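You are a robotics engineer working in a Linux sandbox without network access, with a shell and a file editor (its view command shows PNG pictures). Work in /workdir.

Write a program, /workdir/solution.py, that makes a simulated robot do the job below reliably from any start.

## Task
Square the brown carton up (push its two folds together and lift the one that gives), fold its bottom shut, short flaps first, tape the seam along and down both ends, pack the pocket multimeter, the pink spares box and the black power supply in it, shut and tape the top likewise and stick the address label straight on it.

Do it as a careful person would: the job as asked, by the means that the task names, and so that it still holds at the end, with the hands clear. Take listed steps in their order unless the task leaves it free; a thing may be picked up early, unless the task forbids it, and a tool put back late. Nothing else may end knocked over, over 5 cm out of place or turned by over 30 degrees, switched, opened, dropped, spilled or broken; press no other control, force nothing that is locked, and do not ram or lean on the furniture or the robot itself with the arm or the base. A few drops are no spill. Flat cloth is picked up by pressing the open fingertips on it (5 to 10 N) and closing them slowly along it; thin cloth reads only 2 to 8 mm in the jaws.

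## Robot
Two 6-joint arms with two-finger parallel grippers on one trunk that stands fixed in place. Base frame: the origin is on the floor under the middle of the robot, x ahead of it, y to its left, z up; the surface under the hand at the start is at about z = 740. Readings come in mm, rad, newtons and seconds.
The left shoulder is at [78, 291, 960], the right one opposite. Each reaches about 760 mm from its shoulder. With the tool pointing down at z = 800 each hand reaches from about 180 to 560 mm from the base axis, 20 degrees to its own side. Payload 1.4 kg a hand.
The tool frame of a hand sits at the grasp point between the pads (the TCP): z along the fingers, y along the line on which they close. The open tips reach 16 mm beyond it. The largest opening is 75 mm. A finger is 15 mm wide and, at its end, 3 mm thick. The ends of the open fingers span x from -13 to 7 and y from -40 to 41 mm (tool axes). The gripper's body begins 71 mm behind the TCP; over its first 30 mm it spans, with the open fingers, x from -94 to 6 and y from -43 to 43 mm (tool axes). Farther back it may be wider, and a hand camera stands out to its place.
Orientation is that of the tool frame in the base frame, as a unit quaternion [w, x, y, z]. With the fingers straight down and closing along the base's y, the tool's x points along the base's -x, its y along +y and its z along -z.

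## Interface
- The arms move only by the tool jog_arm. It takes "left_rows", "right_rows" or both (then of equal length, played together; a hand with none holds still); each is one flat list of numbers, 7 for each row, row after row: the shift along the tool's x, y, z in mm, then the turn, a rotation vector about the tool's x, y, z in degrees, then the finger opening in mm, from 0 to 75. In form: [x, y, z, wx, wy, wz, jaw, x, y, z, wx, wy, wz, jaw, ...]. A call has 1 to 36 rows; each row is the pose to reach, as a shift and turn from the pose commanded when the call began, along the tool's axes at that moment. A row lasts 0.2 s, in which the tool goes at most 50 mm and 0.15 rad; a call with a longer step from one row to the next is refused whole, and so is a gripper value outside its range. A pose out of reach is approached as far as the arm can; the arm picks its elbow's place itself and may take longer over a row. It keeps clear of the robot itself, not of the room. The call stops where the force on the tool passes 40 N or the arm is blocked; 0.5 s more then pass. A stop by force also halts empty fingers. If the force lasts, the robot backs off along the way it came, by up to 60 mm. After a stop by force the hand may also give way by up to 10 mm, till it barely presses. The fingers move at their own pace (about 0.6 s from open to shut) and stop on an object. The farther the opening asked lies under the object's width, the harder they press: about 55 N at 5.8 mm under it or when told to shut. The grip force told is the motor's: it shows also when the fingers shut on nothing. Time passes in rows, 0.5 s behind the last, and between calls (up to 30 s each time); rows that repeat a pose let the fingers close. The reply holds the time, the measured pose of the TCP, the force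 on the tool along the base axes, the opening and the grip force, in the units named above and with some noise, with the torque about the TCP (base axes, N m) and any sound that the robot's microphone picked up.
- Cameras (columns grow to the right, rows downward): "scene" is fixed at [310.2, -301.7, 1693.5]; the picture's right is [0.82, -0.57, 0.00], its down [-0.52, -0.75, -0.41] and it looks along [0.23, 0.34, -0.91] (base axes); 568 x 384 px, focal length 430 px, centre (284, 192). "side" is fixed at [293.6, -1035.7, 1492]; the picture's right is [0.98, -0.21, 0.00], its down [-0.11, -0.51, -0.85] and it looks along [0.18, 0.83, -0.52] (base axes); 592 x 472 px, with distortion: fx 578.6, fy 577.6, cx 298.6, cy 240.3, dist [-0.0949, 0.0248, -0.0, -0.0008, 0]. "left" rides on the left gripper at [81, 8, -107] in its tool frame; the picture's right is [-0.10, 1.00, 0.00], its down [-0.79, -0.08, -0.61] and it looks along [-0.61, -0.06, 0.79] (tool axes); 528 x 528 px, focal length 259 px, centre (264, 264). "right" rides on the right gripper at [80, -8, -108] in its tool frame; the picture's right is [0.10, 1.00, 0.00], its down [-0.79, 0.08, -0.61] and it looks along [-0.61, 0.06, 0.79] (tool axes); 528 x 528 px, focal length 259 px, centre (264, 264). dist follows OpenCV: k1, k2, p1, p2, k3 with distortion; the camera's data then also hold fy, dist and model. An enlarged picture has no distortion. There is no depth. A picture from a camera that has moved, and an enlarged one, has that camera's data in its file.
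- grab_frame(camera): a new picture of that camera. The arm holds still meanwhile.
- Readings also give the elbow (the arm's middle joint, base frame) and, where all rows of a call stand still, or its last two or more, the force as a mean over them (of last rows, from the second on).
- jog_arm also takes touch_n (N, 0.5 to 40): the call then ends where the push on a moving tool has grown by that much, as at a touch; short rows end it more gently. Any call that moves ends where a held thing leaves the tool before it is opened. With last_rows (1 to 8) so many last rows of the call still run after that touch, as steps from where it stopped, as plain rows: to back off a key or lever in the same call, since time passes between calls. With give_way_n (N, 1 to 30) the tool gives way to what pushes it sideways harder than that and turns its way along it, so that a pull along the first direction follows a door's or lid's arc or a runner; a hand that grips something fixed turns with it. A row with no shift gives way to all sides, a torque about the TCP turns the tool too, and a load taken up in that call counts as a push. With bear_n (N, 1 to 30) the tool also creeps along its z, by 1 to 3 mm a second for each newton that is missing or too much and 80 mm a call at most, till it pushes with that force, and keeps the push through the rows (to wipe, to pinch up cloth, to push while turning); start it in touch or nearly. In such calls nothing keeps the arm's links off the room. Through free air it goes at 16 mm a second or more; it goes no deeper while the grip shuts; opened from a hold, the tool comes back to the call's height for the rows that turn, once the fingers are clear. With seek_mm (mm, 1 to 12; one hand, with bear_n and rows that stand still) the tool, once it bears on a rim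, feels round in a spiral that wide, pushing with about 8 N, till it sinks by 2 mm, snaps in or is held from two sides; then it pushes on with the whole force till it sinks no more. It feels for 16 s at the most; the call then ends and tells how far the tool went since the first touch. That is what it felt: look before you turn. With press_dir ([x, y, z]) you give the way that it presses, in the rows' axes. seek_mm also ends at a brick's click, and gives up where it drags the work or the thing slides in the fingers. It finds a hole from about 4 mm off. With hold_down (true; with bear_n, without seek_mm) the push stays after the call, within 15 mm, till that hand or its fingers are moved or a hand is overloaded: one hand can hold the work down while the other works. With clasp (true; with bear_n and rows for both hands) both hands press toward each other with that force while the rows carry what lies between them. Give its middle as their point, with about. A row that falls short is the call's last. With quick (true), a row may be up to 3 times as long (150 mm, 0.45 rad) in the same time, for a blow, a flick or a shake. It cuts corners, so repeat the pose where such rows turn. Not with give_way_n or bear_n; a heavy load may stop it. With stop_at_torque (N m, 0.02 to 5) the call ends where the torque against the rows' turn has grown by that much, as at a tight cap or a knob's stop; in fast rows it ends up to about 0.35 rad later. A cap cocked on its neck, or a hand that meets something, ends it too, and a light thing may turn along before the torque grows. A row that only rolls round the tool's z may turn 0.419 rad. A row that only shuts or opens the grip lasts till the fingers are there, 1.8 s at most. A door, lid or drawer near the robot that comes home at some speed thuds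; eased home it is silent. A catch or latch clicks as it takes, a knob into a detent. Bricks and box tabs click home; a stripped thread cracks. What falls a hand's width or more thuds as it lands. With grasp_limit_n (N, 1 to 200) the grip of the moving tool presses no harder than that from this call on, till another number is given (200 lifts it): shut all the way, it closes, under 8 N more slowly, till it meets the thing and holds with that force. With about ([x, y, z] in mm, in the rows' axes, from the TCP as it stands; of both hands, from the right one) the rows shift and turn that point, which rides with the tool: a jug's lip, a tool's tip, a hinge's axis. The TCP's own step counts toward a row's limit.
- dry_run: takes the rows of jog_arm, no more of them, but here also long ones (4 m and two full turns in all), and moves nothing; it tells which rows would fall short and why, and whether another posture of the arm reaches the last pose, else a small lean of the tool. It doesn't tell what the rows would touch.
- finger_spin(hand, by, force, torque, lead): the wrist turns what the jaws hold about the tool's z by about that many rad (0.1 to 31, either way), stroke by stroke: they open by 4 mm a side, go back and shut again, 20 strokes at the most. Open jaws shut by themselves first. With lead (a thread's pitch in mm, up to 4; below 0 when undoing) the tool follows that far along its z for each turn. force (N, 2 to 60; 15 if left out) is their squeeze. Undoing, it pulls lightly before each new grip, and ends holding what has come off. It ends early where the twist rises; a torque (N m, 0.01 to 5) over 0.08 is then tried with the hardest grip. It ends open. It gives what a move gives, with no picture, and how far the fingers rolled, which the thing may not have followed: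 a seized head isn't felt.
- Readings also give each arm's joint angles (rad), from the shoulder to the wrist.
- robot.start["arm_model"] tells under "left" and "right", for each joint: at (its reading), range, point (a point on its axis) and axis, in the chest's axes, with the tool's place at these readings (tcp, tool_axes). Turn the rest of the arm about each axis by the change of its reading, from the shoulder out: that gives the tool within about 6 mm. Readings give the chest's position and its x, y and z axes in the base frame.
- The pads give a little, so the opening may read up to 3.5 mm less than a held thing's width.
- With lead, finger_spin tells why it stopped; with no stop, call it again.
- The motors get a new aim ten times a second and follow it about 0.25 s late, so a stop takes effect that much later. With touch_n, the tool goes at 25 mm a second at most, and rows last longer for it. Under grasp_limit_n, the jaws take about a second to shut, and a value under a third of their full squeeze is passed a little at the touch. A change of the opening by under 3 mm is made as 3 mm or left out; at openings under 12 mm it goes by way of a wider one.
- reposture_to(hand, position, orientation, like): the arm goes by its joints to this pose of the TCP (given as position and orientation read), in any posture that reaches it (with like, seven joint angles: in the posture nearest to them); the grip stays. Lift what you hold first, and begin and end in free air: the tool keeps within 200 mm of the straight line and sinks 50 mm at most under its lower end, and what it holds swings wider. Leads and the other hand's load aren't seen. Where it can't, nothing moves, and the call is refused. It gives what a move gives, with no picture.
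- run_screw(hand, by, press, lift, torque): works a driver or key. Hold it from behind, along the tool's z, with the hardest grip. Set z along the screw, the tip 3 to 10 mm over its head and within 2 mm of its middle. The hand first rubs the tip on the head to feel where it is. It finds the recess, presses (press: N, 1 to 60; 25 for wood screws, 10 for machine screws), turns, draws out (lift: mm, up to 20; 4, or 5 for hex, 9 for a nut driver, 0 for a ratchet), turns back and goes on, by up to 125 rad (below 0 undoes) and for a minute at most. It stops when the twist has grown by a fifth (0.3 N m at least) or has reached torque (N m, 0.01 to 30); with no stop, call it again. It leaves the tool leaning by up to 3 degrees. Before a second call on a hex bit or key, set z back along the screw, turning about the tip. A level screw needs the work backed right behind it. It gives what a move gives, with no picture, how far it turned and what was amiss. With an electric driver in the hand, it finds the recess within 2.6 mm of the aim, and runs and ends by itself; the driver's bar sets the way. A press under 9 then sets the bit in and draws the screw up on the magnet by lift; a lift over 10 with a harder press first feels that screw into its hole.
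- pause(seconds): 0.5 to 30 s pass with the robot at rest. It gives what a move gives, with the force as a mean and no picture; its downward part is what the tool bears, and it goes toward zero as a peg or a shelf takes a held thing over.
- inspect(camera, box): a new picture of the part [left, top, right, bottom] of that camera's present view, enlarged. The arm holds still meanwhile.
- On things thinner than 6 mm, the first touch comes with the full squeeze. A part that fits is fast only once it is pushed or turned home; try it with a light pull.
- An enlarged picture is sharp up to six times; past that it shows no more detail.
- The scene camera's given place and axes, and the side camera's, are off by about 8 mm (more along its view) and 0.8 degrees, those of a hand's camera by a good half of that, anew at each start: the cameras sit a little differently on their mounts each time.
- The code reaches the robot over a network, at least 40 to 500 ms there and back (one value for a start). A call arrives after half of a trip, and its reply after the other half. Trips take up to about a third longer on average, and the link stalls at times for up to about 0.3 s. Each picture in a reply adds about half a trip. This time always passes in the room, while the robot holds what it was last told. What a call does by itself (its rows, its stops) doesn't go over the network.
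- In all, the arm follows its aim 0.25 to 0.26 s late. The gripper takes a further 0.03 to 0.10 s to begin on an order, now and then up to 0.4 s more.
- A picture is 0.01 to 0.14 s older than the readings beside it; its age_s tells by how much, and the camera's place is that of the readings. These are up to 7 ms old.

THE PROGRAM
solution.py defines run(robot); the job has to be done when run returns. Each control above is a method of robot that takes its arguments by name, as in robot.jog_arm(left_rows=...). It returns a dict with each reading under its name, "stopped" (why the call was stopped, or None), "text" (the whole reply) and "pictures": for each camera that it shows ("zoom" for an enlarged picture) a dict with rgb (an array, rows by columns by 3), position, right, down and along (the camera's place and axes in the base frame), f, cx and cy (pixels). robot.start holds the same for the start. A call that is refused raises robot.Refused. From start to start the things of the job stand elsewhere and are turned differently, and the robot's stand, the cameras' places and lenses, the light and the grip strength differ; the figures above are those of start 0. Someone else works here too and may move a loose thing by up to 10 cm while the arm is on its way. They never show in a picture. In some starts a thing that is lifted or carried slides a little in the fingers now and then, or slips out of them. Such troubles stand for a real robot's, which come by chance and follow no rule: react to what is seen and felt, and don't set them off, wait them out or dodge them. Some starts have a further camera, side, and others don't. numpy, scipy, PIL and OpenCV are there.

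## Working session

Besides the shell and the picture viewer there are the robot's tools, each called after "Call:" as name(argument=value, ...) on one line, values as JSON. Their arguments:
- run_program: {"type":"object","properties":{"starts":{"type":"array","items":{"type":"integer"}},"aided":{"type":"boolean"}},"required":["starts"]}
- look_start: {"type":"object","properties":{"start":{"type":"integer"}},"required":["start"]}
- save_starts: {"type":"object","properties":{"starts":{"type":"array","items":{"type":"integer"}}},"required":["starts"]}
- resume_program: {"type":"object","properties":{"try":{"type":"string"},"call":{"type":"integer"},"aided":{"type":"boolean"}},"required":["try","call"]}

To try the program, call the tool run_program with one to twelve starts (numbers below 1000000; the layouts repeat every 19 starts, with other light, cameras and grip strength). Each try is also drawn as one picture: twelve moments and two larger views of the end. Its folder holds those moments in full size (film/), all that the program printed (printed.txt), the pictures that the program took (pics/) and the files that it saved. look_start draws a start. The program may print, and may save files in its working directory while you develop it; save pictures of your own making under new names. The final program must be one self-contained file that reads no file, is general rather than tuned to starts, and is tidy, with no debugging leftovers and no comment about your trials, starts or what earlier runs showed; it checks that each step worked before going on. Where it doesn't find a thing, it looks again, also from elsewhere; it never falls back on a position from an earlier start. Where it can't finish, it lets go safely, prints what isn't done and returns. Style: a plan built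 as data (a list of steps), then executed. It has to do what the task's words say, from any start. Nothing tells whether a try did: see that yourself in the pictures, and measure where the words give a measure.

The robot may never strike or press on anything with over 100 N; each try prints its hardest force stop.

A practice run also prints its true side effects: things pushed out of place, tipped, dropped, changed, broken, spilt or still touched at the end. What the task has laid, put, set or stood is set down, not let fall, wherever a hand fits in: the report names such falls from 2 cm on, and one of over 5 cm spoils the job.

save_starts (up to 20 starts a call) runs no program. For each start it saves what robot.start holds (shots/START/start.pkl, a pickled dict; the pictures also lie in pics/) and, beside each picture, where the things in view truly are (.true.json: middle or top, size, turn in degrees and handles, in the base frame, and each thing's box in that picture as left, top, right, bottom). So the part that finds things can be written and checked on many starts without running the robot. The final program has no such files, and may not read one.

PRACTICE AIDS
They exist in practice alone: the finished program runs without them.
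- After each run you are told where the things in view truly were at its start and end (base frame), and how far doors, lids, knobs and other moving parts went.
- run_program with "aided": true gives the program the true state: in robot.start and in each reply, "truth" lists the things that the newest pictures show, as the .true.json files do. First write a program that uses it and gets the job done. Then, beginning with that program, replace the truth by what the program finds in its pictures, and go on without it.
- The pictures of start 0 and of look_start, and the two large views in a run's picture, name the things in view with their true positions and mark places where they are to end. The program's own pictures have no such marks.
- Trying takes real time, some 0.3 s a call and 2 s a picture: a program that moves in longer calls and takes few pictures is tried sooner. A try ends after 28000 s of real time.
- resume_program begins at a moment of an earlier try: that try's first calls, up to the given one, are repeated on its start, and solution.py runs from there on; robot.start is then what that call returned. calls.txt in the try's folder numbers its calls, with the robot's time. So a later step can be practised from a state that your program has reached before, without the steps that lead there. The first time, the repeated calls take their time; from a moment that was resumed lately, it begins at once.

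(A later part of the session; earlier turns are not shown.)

```bash
cd /workdir && sed -n 300,520p src/steps.py
```

```text
    tips = {s: Pose((*tips[s].p[:2], rig.hands[s].pose.p[2]), tips[s].R) for s in SIDES}
    rig.move({"left": tips["left"], "left_push": -UP * 3, "right": tips["right"] + UP * (height + 3.5)}, {"right": tips["right"] + UP * height}, speed=30)
    right.trim()
    rig.move({"right": right.goal - u * 32}, speed=30)
    rig.move({**{h.side: Pose(h.pose.p, h.goal.R) for h in (left, right)}, "right_push": -u * 6, "left_push": u * 5 - UP * 3})
    note("between", norm(right.pose.p - left.pose.p), right.pose.p[2] - left.pose.p[2])
    first = {s: Pose(rig.hands[s].pose.p, tips[s].R) for s in SIDES}

    def key(opened, rocked, force):
        """The carton is opened so far, and rocked up by so much about its lower right corner."""
        a = first["left"] + (u * (1 - cos(rocked)) + UP * sin(rocked)) * LONG
        b = first["right"] + (u * (cos(opened - rocked) - cos(2)) + UP * (sin(opened - rocked) - sin(2))) * WIDE
        push = unit(b.p - a.p) * force
        return {"left": a, "right": b, "left_push": push - UP * 3 * (opened < 40), "right_push": -push}

    rig.move(key(2, 0, 10), speed=70)
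    span = norm(right.pose.p - left.pose.p)
    for force in (11, 14, 17, 20):
        rig.move(key(30, 0, force), speed=60, rest=3)
        note("open", force)
        gave = norm(right.pose.p - left.pose.p) < span - 7
        if gave:
            rig.move(key(50, 0, 13), key(65, 0, 10), key(80, 0, 8), key(95, 10, 8), key(110, 25, 8), key(125, 40, 8), key(137, 52, 8), speed=70)
            rig.pause(25)
            note("far")
            rig.move(key(125, 37, 6), key(110, 20, 3), key(95, 5, 1), key(90, 0, 0), speed=70)
            break
    rig.let_go(*SIDES)
    rig.move({"left": left.goal - u * 8 + UP * 40, "right": right.goal + u * 30 + UP * 15}, speed=80)
    if not gave:
        raise Trouble("the fold did not give")
    job.know_carton(lying(place, ON_FLAPS))
    job.see_carton(*SIDES, afresh=True)
    if abs(job.box.skew) > 15:
        raise Trouble("the carton is not square")


def stand_up(job):
    """Pinch the upper long flap of the lying carton and swing the carton onto its lower end, at the work place."""
    rig, hand = job.rig, job.left
    pinch = Pose((-20, CARD / 2, 56), frame((sin(45), 0, -cos(45)), x=(-cos(45), 0, -sin(45))))
    back = Pose((0, 0, -70))

    def keys():
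        box = job.box
        flat = box.flap("far") @ pinch
        ways = [(flat.turned(-box.u, tilt), flat.turned(-box.u, tilt, box.pose @ vec(0, -WIDE / 2, 0))) for tilt in (15, 20, 25, 30, 35)]
        entry, tipped = next((w for w in ways if hand.room(w[0] @ back, 45, alone=True) > 15 and hand.reach(w[0]) > 0.3), ways[-1])
        return [{"left": entry @ back, "left_jaw": 45}, {"left": entry}, {"left": tipped, "left_jaw": 0}]

    park(job, "right")
    hand.use(ORIGIN)
    _, entry, tipped = job.approach(keys, job.see_carton)
    rig.move(entry, speed=80)
    rig.move(tipped, speed=50, rest=5, grasp_limit_n=20)
    note("pinch", hand.width)
    box = job.box
    start, end = box.flap("far"), Carton(job.work[box.rim], box.rim).flap("far")
    middle = start.toward(end, 0.53)
    middle.p[2] = TABLE + math.hypot(box.rim, WIDE) + 14
    del rig.world["carton"]
    rig.move({"left": middle @ pinch}, {"left": end.turned(end.R[:, 0], 15) @ pinch + UP * 45}, {"left": end @ pinch + UP * 15}, speed=80, turn=25)
    rig.move({"left": end @ pinch - UP * 2}, speed=30)
    note("down", hand.width)
    rig.move({"left": end @ pinch}, {"left_jaw": 30, "rows": 3}, {"left": end @ pinch @ Pose((0, 0, -80))}, speed=80)
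    hand.use(TIP)
    job.know_carton(Carton(job.work[box.rim], box.rim, box.skew))
    job.see_carton(*SIDES, afresh=True)


# How a hand pushes a flap: the place on it (along and off its crease), the force, the hand's lean and tilt, and its opening.
Push = collections.namedtuple("Push", "flap along radius force lean tilt jaw", defaults=(0, 0))


def flap_keys(job, pushes, stages):
    """Keys by which the fingertips of both hands follow their flaps from outside; a stage is the two flaps' angles."""
    keys, box = [], job.box
    for stage, gap in [((0, 0), 45), ((0, 0), 12)] + [(stage, 3) for stage in stages]:
        key, angles = {}, {push.flap: max(angle, box.folded[push.flap]) for push, angle in zip(pushes, stage)}
        for side, s, push in (("right", -1, pushes[1]), ("left", 1, pushes[0])):
            angle, beside = angles[push.flap], job.right.balls(key["right"], 0) if key else None
            face = box.flap(push.flap, angle)
            want = pointing(face @ vec(push.along, CARD + gap, push.radius), box.u * s, min(push.lean, 168 - angle)).turned(box.u, push.tilt)
            key[side] = job.rig.hands[side].ease(want, push.jaw, keys[-1][side] if keys else None, box.bent(**angles).boxes(), beside)
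            key[side + "_push"] = -face.R[:, 1] * push.force * min(1, (angle - box.folded[push.flap]) / 28)
            key[side + "_jaw"] = push.jaw
        keys.append(key)
    return keys


def fold(job, keys, name, lag):
    """Follow two flaps; give up if they keep a hand back by more than lag."""
    for part in (keys[1:4], keys[4:6], keys[6:8], keys[8:]):
        job.rig.move(*part, speed=65, rest=1)
        note("fold")
        if part[-1] is not keys[-1] and max(norm(job.left.miss), norm(job.right.miss)) > lag:
            raise Trouble(f"the {name} flaps are caught")


def fold_short_flaps(job):
    """Both at once, along the carton's longer diagonal to bring it square, and far past flat, as they spring back."""
    rig = job.rig
    stages = [(angle, angle) for angle in (10, 25, 45, 65, 85, 105, 120, 135, 143)]
    keys = job.approach(lambda: flap_keys(job, [Push(name, -1.4 * job.box.skew, 56, 4.0, 33) for name in SIDES], stages), job.follow_carton)
    fold(job, keys, "short", 16)
    rig.pause(12)
    rig.move(*[slack(k) for k in keys[-2:4:-1]], speed=100)
    job.know_carton(Carton(job.box.pose, job.box.rim, left=89, right=88))
    job.see_carton(*SIDES, afresh=True)
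    if min(job.box.folded["left"], job.box.folded["right"]) < 70:
        raise Trouble("a short flap still stands up")


def tuck_far_flap(job):
    """The long flaps would catch on short ones that stand proud: keep those down, and bend the far flap over them."""
    rig = job.rig
    pinch = Pose((-78, CARD / 2, 45), frame((sin(65), 0, -cos(65)), x=(-cos(65), 0, -sin(65))))
    back = Pose((0, 0, -70))

    def keys():
        tips, jaws = pointing(job.box.at(0, -34, -9), job.box.t, 22), job.box.flap("far") @ pinch
        return [{"left": jaws @ back, "left_jaw": 30, "right": tips + UP * 110, "right_jaw": 75},
                {"left": jaws, "right": tips + UP * 35}, {"right": tips, "speed": 40}]

    above, beside, down = job.approach(keys, job.follow_carton)
    bent = lambda angle: job.box.flap("far", angle) @ pinch
    rig.move(beside, down, {"left_jaw": 0, "rows": 5}, speed=80, grasp_limit_n=25)
    note("held", job.left.width)
    rig.move(*[{"left": bent(angle), "left_push": -UP * 3} for angle in (20, 45, 66)], turn=20, rest=25)
    note("tucked")
    rig.move({"left": bent(37), "left_push": UP * 0}, {"left_jaw": 22, "rows": 3}, {"left": bent(37) @ back, "right": above["right"]}, speed=90)
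    job.know_carton(job.box.bent(far=36, left=89, right=89))
    job.see_carton(*SIDES, afresh=True)
    if job.box.folded["far"] < 12:
        raise Trouble("the far flap did not bend")


def fold_long_flaps(job):
    """One finger of the left hand lays the far flap flat; the other then backs the far wall while the right hand folds the near flap."""
    rig, far, near = job.rig, Push("far", -14, 44, 7.6, 48, -22, 62), Push("near", -14, 52, 7.6, 48)
    stages = ((50, 4), (62, 6), (76, 6), (90, 6), (90, 22), (90, 45), (90, 65), (90, 80), (90, 92))
    job.left.use(TIP + vec(0, -far.jaw / 2, 0))
    keys = job.approach(lambda: flap_keys(job, (far, near), stages), job.follow_carton)
    t = job.box.t
    for key in keys[5:]:
        key["left"], key["left_push"] = key["left"] - t * 10 * (key is not keys[5]), -t * (key["right_push"] @ t) - UP * 11
    fold(job, keys, "long", 24)
    rig.pause(10)
    rig.move(*[{"left": a["left"], "right": b["right"], "left_push": UP * 0, "right_push": UP * 0} for a, b in zip(keys[4:1:-1], keys[9:6:-1])],
             raised({"left": keys[2]["left"], "right": keys[7]["right"]}, 25), speed=80)
    job.left.use(TIP)
    job.know_carton(job.box.bent(near=52, far=52))
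    job.see_carton(*SIDES, afresh=True)
    if min(job.box.folded["near"], job.box.folded["far"]) < 40:
        raise Trouble("a long flap still stands up")


def hold_flaps(job):
    """Press both long flaps flat with the left hand's open fingers, near the left end."""
    def key(angle, gap, force):
        box = job.box
        _, y, z = box.pose.inv() @ (box.flap("far", angle) @ vec(0, CARD + gap, 56))
        return {"left": pointing(box.pose @ vec(-70, 0, z), box.u, 45), "left_jaw": 2 * y - 3, "left_push": -UP * force}

    job.approach(lambda: [{**key(44, 8, 0), **raised(key(44, 8, 0), 40)}], job.follow_carton)
    job.rig.move(key(44, 8, 0), key(52, 2, 0), key(64, 2, 6), key(80, 2, 12), key(90, 2, 15), speed=40)
    job.know_carton(job.box.bent(**dict.fromkeys(job.box.folded, 90)))


def hold_aside(job, passing):
    """Take the left hand off the seam and let it steady the carton from the far side, clear of the roller's passing poses."""
    rig, box, hand = job.rig, job.box, job.left
    swept, others = np.vstack([job.right.balls(pose) for pose in passing]), rig.things("carton", "table")
    holds = [Pose(box.at(x, 57, CARD), rot(fingers, roll) @ frame(fingers, x=-box.u)) for x in (-80, -55) for roll in (-45, -20, 10)
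             for fingers in (unit(box.u * a - box.t * b - UP) for a in (0.6, 0.9, 1.2) for b in (0.7, 1.0))]
    hold = max(holds, key=lambda pose: min(hand.reach(pose) / 0.25, apart(hand.balls(pose, 0), swept) / 15,
                                           clearance(hand.balls(pose, 0), others) / 12))
    rig.move({"left": hand.goal + UP * 8, "left_push": UP * 0}, {"left": hand.goal + UP * 35 - box.u * 15}, speed=60)
    rig.travel("left", hold + UP * 35, 0)
    rig.move({"left": hold - UP * 3}, {"left_push": -UP * 19}, speed=50)


def roller_at(box, x, z, tilt):
    """The roller's pose in the plane of the seam; at tilt 0 the gun's nose points down, at more toward the carton's left."""
    return Pose(box.at(x, 0, z), frame(-box.t, x=-UP * cos(tilt) - box.u * sin(tilt)))


def tape(job):
    """One strip: up the right end, along the seam and down the left end."""
    rig, gun = job.rig, job.right
    wall, top, leg = LONG / 2 + CARD + 12, CARD + 12, -46 if job.taped else -51

    def key(x, z, tilt, push=(0, 0)):
        return {"right": roller_at(job.box, x, z, tilt), "right_push": job.box.u * push[0] + UP * push[1]}

    def roll(*keys):
        rig.move(*keys, speed=40, rest=1)
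        x, y, z = job.box.pose.inv() @ gun.pose.p - UP * job.box.rim
        note("tape", vec(x, y, z))
        return x, z

    lay_gun_ready(job)
    pick_up(job, gun, GUN, handle_grip())
    rig.travel("right", roller_at(job.box, wall + 50, 20, 12))
    hold_flaps(job)
    job.see_held(gun)
    roll(key(wall + 30, leg, 12), key(wall + 8, leg, 12))
    roll(key(wall - 4, leg, 12), key(wall - 4, leg, 12, (-5, 0)))
    roll(key(wall - 4, -16, 12, (-5, 0.7)), key(wall - 4, -5, 12, (-4, 1)))
    roll(key(wall, 0, 12, (-1, 1)), key(wall - 3, top, 10, (-0.5, 0.5)), key(104, top + 5, 8))
    for _ in range(3):
        if norm(gun.miss) > 4:
            gun.trim()
            roll(key(104, top + 5, 8))
    roll(key(104, top - 2, 8), key(104, top - 2, 8, (0, -8)))
    gun.bias = np.zeros(6)
    roll(key(85, top, 3, (-1.3, -9)))
    roll(key(55, top, -5, (-1.3, -9)), key(10, top, -10, (-1.3, -9)))
    hold_aside(job, [key(*k)["right"] for k in ((15, top, -10), (-45, top, -28), (-90, top, -50), (-wall, top, -58), (-wall, leg, -58))])
    _, on_top = roll(key(-45, top, -28, (-1.5, -9)), key(-90, top, -50, (-1.5, -7)))
    for x in range(-98, -190, -7):
```

```bash
cd /workdir && cat src/plan.py src/look.py
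```

```text
def shut(job, rim):
    """How far one end of the carton is shut: 0 open, 1 short flaps in, 2 far flap bent, 3 long flaps in, 4 taped."""
    folded = job.box.folded
    if rim in job.taped:
        return 4
    if folded["far"] > 12:
        return 3 if min(folded["near"], folded["far"]) > 36 else 2
    return int(min(folded["left"], folded["right"]) > 70)


Step = collections.namedtuple("Step", "name action done")


def shutting(end, rim):
    steps = ((f"fold the {end}'s short flaps", fold_short_flaps), (f"bend the {end}'s far flap over them", tuck_far_flap),
             (f"fold the {end}'s long flaps", fold_long_flaps), (f"tape the {end}", tape))
    return [Step(name, action, lambda job, k=k: shut(job, rim) > k) for k, (name, action) in enumerate(steps)]


def packing(name):
    return Step(f"pack the {name}", lambda job: pack(job, name), lambda job: name in job.packed)


PLAN = [Step("look the table over", survey, lambda job: job.edge is not None),
        Step("share the table out", share_out_table, lambda job: job.work),
        Step("lay the tape gun ready", lay_gun_ready, lambda job: job.box or gun_is_ready(job, job.places[GUN])),
        Step("make room", make_room, lambda job: job.tidy),
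        Step("square the carton up", square_up, lambda job: job.box),
        Step("stand the carton up", stand_up, lambda job: job.box.stands),
        Step("slide the carton to the work place", slide_carton, lambda job: job.in_place() or job.labelled or job.left.held == LABEL),
        *shutting("bottom", ON_FLAPS),
        Step("lay the carton on its side", lay_down, lambda job: job.box.rim == ON_BOTTOM),
        packing(METER),
        Step("push the multimeter aside", push_meter_aside, meter_is_aside),
        packing(SPARES),
        packing(SUPPLY),
        *shutting("top", ON_BOTTOM),
        Step("put the tape gun back", return_gun, gun_is_back),
        Step("take the label", take_label, lambda job: job.labelled or job.left.held == LABEL),
        Step("lay the label on", lay_label, lambda job: job.labelled),
        Step("press the label down", press_label, lambda job: job.labelled > 1)]


def free_hands(job):
    """Stop pushing, set down what is still in the fingers, and park the hands."""
    rig = job.rig
    rig.let_go(*SIDES)
    for side, hand in rig.hands.items():
        if hand.held and not job.still_holds(hand):
            name, place = hand.held, release(job, hand, 0)
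            job.know(name, level((*place.p[:2], TABLE), bearing(job.places[name].R[:, 0])))
            job.doubted.add(name)
        if not hand.held:
            hand.use(TIP)
            rig.go({side + "_jaw": min(hand.width + 14, 75) if hand.width > hand.jaw + 1.5 else hand.jaw, "rows": 3}, rest=0)
        if job.box and job.box.rim == ON_BOTTOM and not shut(job, ON_BOTTOM) and job.box.holds(hand.goal.p):
            rig.go({side: hand.goal + UP * (TABLE + 205 - hand.goal.p[2])}, speed=70)
        elif not hand.held:
            rig.go({side: hand.goal @ Pose((0, 0, -25))}, speed=60)
    for side in sorted(SIDES, key=lambda side: -rig.hands[side].goal.p[2]):
        if not rig.hands[side].held:
            park(job, side)
    for side, hand in rig.hands.items():
        if hand.held and hand.held != LABEL:
            put_down(job, hand, job.places[hand.held])
            park(job, side)


def take_stock(job):
    """Look afresh at all that may have changed."""
    if job.box:
        box, rim = job.box, ON_BOTTOM if job.taped else ON_FLAPS
        ways = [box.bent(near=angle, far=angle) for angle in (52, 90) if shut(job, box.rim) == 3]
        if not job.packed:
            ways += [Carton(box.place, rim), lying(box.place, rim)]
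            ways += [Carton(box.place, ON_FLAPS, **dict.fromkeys(box.folded, 90))] if job.taped else []
        job.see_carton(*SIDES, afresh=True, or_else=ways, trust=0.3)
    for name in sorted(job.doubted):
        if not (name in ITEMS and job.box and job.box.rim == ON_BOTTOM and job.box.stands and look_inside(job, name)):
            job.see(name, *SIDES, afresh=True)


def carry_out(job, steps):
    """Always do the first step that is not done; after trouble, clear up and take stock first. Returns the steps left."""
    tries, upset = collections.Counter(), False
    while step := next((step for step in steps if not step.done(job)), None):
        tries[step] += 1
        if tries[step] > 6:
            return steps[steps.index(step):]
        job.attempt = tries[step] - 1
        try:
            if upset:
                free_hands(job)
                take_stock(job)
                tries[step], upset = tries[step] - 1, False
            else:
                step.action(job)
                done(job, step)
        except (Trouble, job.rig.robot.Refused) as trouble:
            print(f"{step.name}: {trouble}")
            failed(job, step, trouble)
            upset = True
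    return []


def run(robot):
    job = Job(Rig(robot))
    left = carry_out(job, PLAN)
    with contextlib.suppress(Trouble, robot.Refused):
        free_hands(job)
    print("Not done: " + "; ".join(step.name for step in left) if left else "The job is done.")
EYE = Pose((81, 0, -107), rot((0, -1, 0), 20))
SURVEY = {"left": [(300, 200), (480, 240), (620, 150), (340, 0), (560, 20), (420, -150), (640, -130)],
          "right": [(430, -590), (600, -520), (300, -330), (640, -300), (400, -130), (640, -100), (500, 60)]}
UNKNOWN = [block(ORIGIN, (150, 1100), (-900, 900), (TABLE, TABLE + 90)),
           block(ORIGIN, (615, 1100), (-900, 900), (TABLE, TABLE + 280))]


def viewpoints(hand, target, distance, dice, slant=(0, 50), toward=(0, 360), count=10):
    """Free poses from which the hand's camera looks at a target; slant and toward are ranges for the line of sight."""
    poses = []
    for _ in range(1500):
        lean = dice.uniform(*slant)
        sight = heading(dice.uniform(*toward)) * sin(lean) - UP * cos(lean)
        eye = Pose(target - sight * distance * dice.uniform(0.8, 1.2), frame(sight, x=heading(dice.uniform(0, 360)) + UP * 0.3))
        pose = eye @ EYE.inv() @ hand.tool
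        if hand.reach(pose) > 0.25 and hand.room(pose, 75) > 25:
            poses.append(pose)
            if len(poses) == count:
                break
    return poses


def survey_poses(hand, dice):
    """Poses that show all of the hand's side of the table, with the joints as differently bent as can be, in a short round."""
    chosen = [hand.goal]
    for x, y in SURVEY[hand.side] * 2:
        bent = np.array([hand.joints(p) for p in chosen])
        novelty = lambda pose: np.min(np.linalg.norm((bent - hand.joints(pose)) * vec(1.3, 1, 1, 1, 1, 0.5), axis=1))
        chosen += sorted(viewpoints(hand, vec(x, y, TABLE), 380, dice, count=6), key=novelty)[-1:]
    route = [chosen.pop(0)]
    while chosen:
        chosen.sort(key=lambda pose: norm((hand.joints(pose) - hand.joints(route[-1])) * SWEEP))
        route.append(chosen.pop(0))
    return route[1:]


class Job:
    """The robot, and what is known about the things on the table."""

    def __init__(self, rig):
        self.rig, self.left, self.right = rig, rig.left, rig.right
        self.places, self.box, self.dice, self.attempt = {}, None, np.random.default_rng(1), 0
        self.edge = self.brink = self.work = self.kept_free = self.gun_home = None
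        self.doubted, self.taped, self.packed = set(), set(), {}
        self.tidy, self.labelled = False, 0

    def know(self, name, place):
        self.places[name], self.rig.world[name] = place, [b.at(place) for b in BODIES[name]]

    def know_carton(self, box):
        self.box, self.rig.world["carton"] = box, box.boxes()
        self.rig.world.pop(FLAT, None)
        self.doubted.discard(FLAT)

    def hold(self, hand, name, grip):
        """The hand has a thing in its fingers; grip is the TCP in the thing's axes."""
        self.rig.world.pop(name, None)
        hand.held, hand.carried = name, carried_along(grip.inv(), HOLDS[name].balls)
        hand.use(grip.inv() @ HOLDS[name].point, HOLDS[name].load)

    def still_holds(self, hand):
        return hand.width > HOLDS[hand.held].width - 10

    def see_held(self, hand):
        """Find how the thing lies in the fingers now, and go by that if it has slid."""
        if not self.still_holds(hand):
            raise Trouble(f"the {hand.held} has slipped out of the fingers")
        grip = HOLDS[hand.held].point @ hand.tool.inv()
        sighting = locate_held(self.snapshot(hand.side, bare=True), CLOSE_LOOKS[hand.held], hand.pose @ hand.tool.inv(), grip)
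        note("held", sighting.edges * 100, (sighting.found.inv() @ grip).p, np.degrees(rotvec(sighting.found.R.T @ grip.R))[1])
        if sighting.sure and max(grip.gap(sighting.found)) > 4:
            self.hold(hand, hand.held, sighting.found)

    def see_label_held(self):
        """Find, with the right hand's camera, how the label hangs in the left hand's fingers."""
        hand = self.left
        sighting, bends = locate_label([self.snapshot("right", bare=True)], hand.pose, 12)
        note("hangs", sighting.edges * 100, (hand.pose.inv() @ sighting.found).p, np.degrees(rotvec(hand.pose.R.T @ sighting.found.R))[2], bends)
        if not sighting.sure:
            raise Trouble("the label is not to be seen in the fingers")
        hand.use(hand.tool @ hand.pose.inv() @ sighting.found)

    def snapshot(self, side, bare=False):
        rig, hand = self.rig, self.rig.hands[side]
        picture = rig.robot.grab_frame(camera=side)["pictures"][side]
        balls = np.vstack([arm_balls(h.side, h.pose @ h.tool.inv(), h.width, None if bare else h.carried) for h in rig.hands.values()])
        return View(picture, side, hand.read, hand.pose @ hand.tool.inv(), hand.flaws.slip, balls, rig.world.get("carton", ()))

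    def step_back(self, side, target, distance, slant=(15, 50), toward=(0, 360)):
        """Bring a hand's camera to a near-by place from which the other arm does not hide the target."""
        hand = self.rig.hands[side]

        def cost(pose):
            sight = string_of_balls(target, (pose @ hand.tool.inv() @ EYE).p, 40)
            return norm((hand.joints(pose) - hand.joints(hand.goal)) * SWEEP) - 8 * min(apart(sight, hand.other.balls()), 30)

        poses = viewpoints(hand, target, distance, self.dice, slant, toward)
        if poses:
            self.rig.travel(side, min(poses, key=cost))

    def glances(self, target, distance, sides, afresh):
        """Views of a target: from where the hands are, then from farther and farther off."""
        if not afresh:
            yield [self.snapshot(side) for side in sides]
        for factor in (1, 1.1, 1.3):
            for side in sides:
                self.step_back(side, target, distance * factor)
            yield [self.snapshot(side) for side in sides]

    def sweep(self):
        """Views of all of the table."""
        views = []
        for side, hand in self.rig.hands.items():
            for x, y in () if hand.held else SURVEY[side]:
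                self.step_back(side, vec(x, y, TABLE), 400)
                views.append(self.snapshot(side))
        yield views

    def see(self, name, *sides, afresh=False):
        """Find a thing anew, near its place or else anywhere; returns how far it is from where it was thought to be."""
        old, others, seen = self.places[name], self.rig.things(name, "table"), []
        moved = lambda sighting: norm(np.multiply(old.gap(sighting.found), (1, 2)))
        for views in itertools.chain(self.glances(self.rig.world[name][0].pose.p, 380 if name == FLAT else 300, sides, afresh), self.sweep()):
            sighting, seen = locate(views, LOOKS[name], old, 40, 15, others), seen + views
            if not sighting.sure or moved(sighting) > 20 or sighting.edges < 0.42:
                sighting = locate(seen, LOOKS[name], old, min(100 + 50 * len(seen), 450), 90 if name in ITEMS else 180, others)
            if sighting.sure and (moved(sighting) < 20 or sighting.edges > 0.42):
                self.know(name, sighting.found)
                self.doubted.discard(name)
                return moved(sighting)
        raise Trouble(f"the {name} is not to be seen")

    def see_carton(self, *sides, afresh=False, or_else=(), trust=1.0):
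        """Find the opened carton anew, as it is thought to be or else in one of the other given ways."""
        old, others = self.box, self.rig.things("carton", "table")
        for k, views in enumerate(self.glances(old.place.p + UP * 110, 370, sides, afresh)):
            sighting = max((locate_carton(views, box, 120 + 40 * k, 30 + 20 * k, others, trust) for box in (old, *or_else)), key=lambda s: s.merit)
            moved = norm(np.multiply(old.pose.gap(sighting.found.pose), (1, 2)))
            if sighting.doubt < 1.2 and sighting.edges > (0.33 if moved > 10 else 0.25):
                self.know_carton(sighting.found)
                return moved
        raise Trouble("the carton is not to be seen")

    def in_place(self):
        """Whether the carton stands where the hands can work on it."""
        work, place = self.work[self.box.rim], self.box.place
        nearer = (work @ vec(-310, 0, 0) - place @ vec(-310, 0, 0))[0] if self.box.rim == ON_BOTTOM and len(self.taped) < 2 else 0
        return self.box.stands and max(np.divide(work.gap(place), (28, 10))) < 1 and nearer < 13

    def follow_carton(self, *sides):
        moved = self.see_carton(*sides)
        if moved > 10 and not self.in_place():
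            raise Trouble("the carton has been moved")
        return moved

    def approach(self, keys_for, see):
        """Bring the hands to the first of some keys, look again from there, and follow if the thing has moved."""
        moved = math.inf
        for _ in range(5):
            if not (keys := keys_for()):
                raise Trouble("the thing is out of reach")
            sides = [side for side in SIDES if side in keys[0]]
            for side in sides:
                hand = self.rig.hands[side]
                if side == sides[0] and apart(hand.balls(keys[0][side]), hand.other.balls()) < 12:
                    park(self, hand.other.side)
                self.rig.travel(side, keys[0][side], keys[0].get(side + "_jaw", 0))
            if moved < 10:
                return keys
            moved = see(*sides)
        raise Trouble("the thing does not stay in its place")


def survey(job):
    """Look the table over from many sides, learn from that how the arms differ from their readings, and find the things."""
    rig, views = job.rig, []
    rig.world["unknown"] = UNKNOWN
    park(job, *SIDES)
    for side in SIDES:
        for pose in survey_poses(rig.hands[side], job.dice):
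            rig.travel(side, pose, 75)
            views.append(job.snapshot(side))
        park(job, side)
    flaws = calibrate(views)

    def find(name):
        for view in views:
            view.pose = view.place(flaws[view.side])
        x, y, *reach = ZONES[name]
        sighting = locate(views, LOOKS[name], level((x, y, TABLE), -90), reach, 90 if name in (*ITEMS, LEAFLET) else 180)
        if not sighting.sure:
            raise Trouble(f"the {name} is not to be seen")
        return sighting.found

    flat = find(FLAT)
    shape = lambda x: LOOKS[FLAT].at(flat @ level(x[:3], x[3]))
    (_, _, rise, _), _ = refine(best_views(views, shape(np.zeros(4)), 16), shape, np.zeros(4), (5, 5, 5, 1))
    for side, hand in rig.hands.items():
        flaws[side].base = flaws[side].base - UP * rise
        hand.flaws = flaws[side]
        hand.goal = hand.pose
    for name in LOOKS:
        job.know(name, find(name))
    (job.edge, job.brink), job.gun_home = table_edges(views), job.places[GUN]
    del rig.world["unknown"]
```

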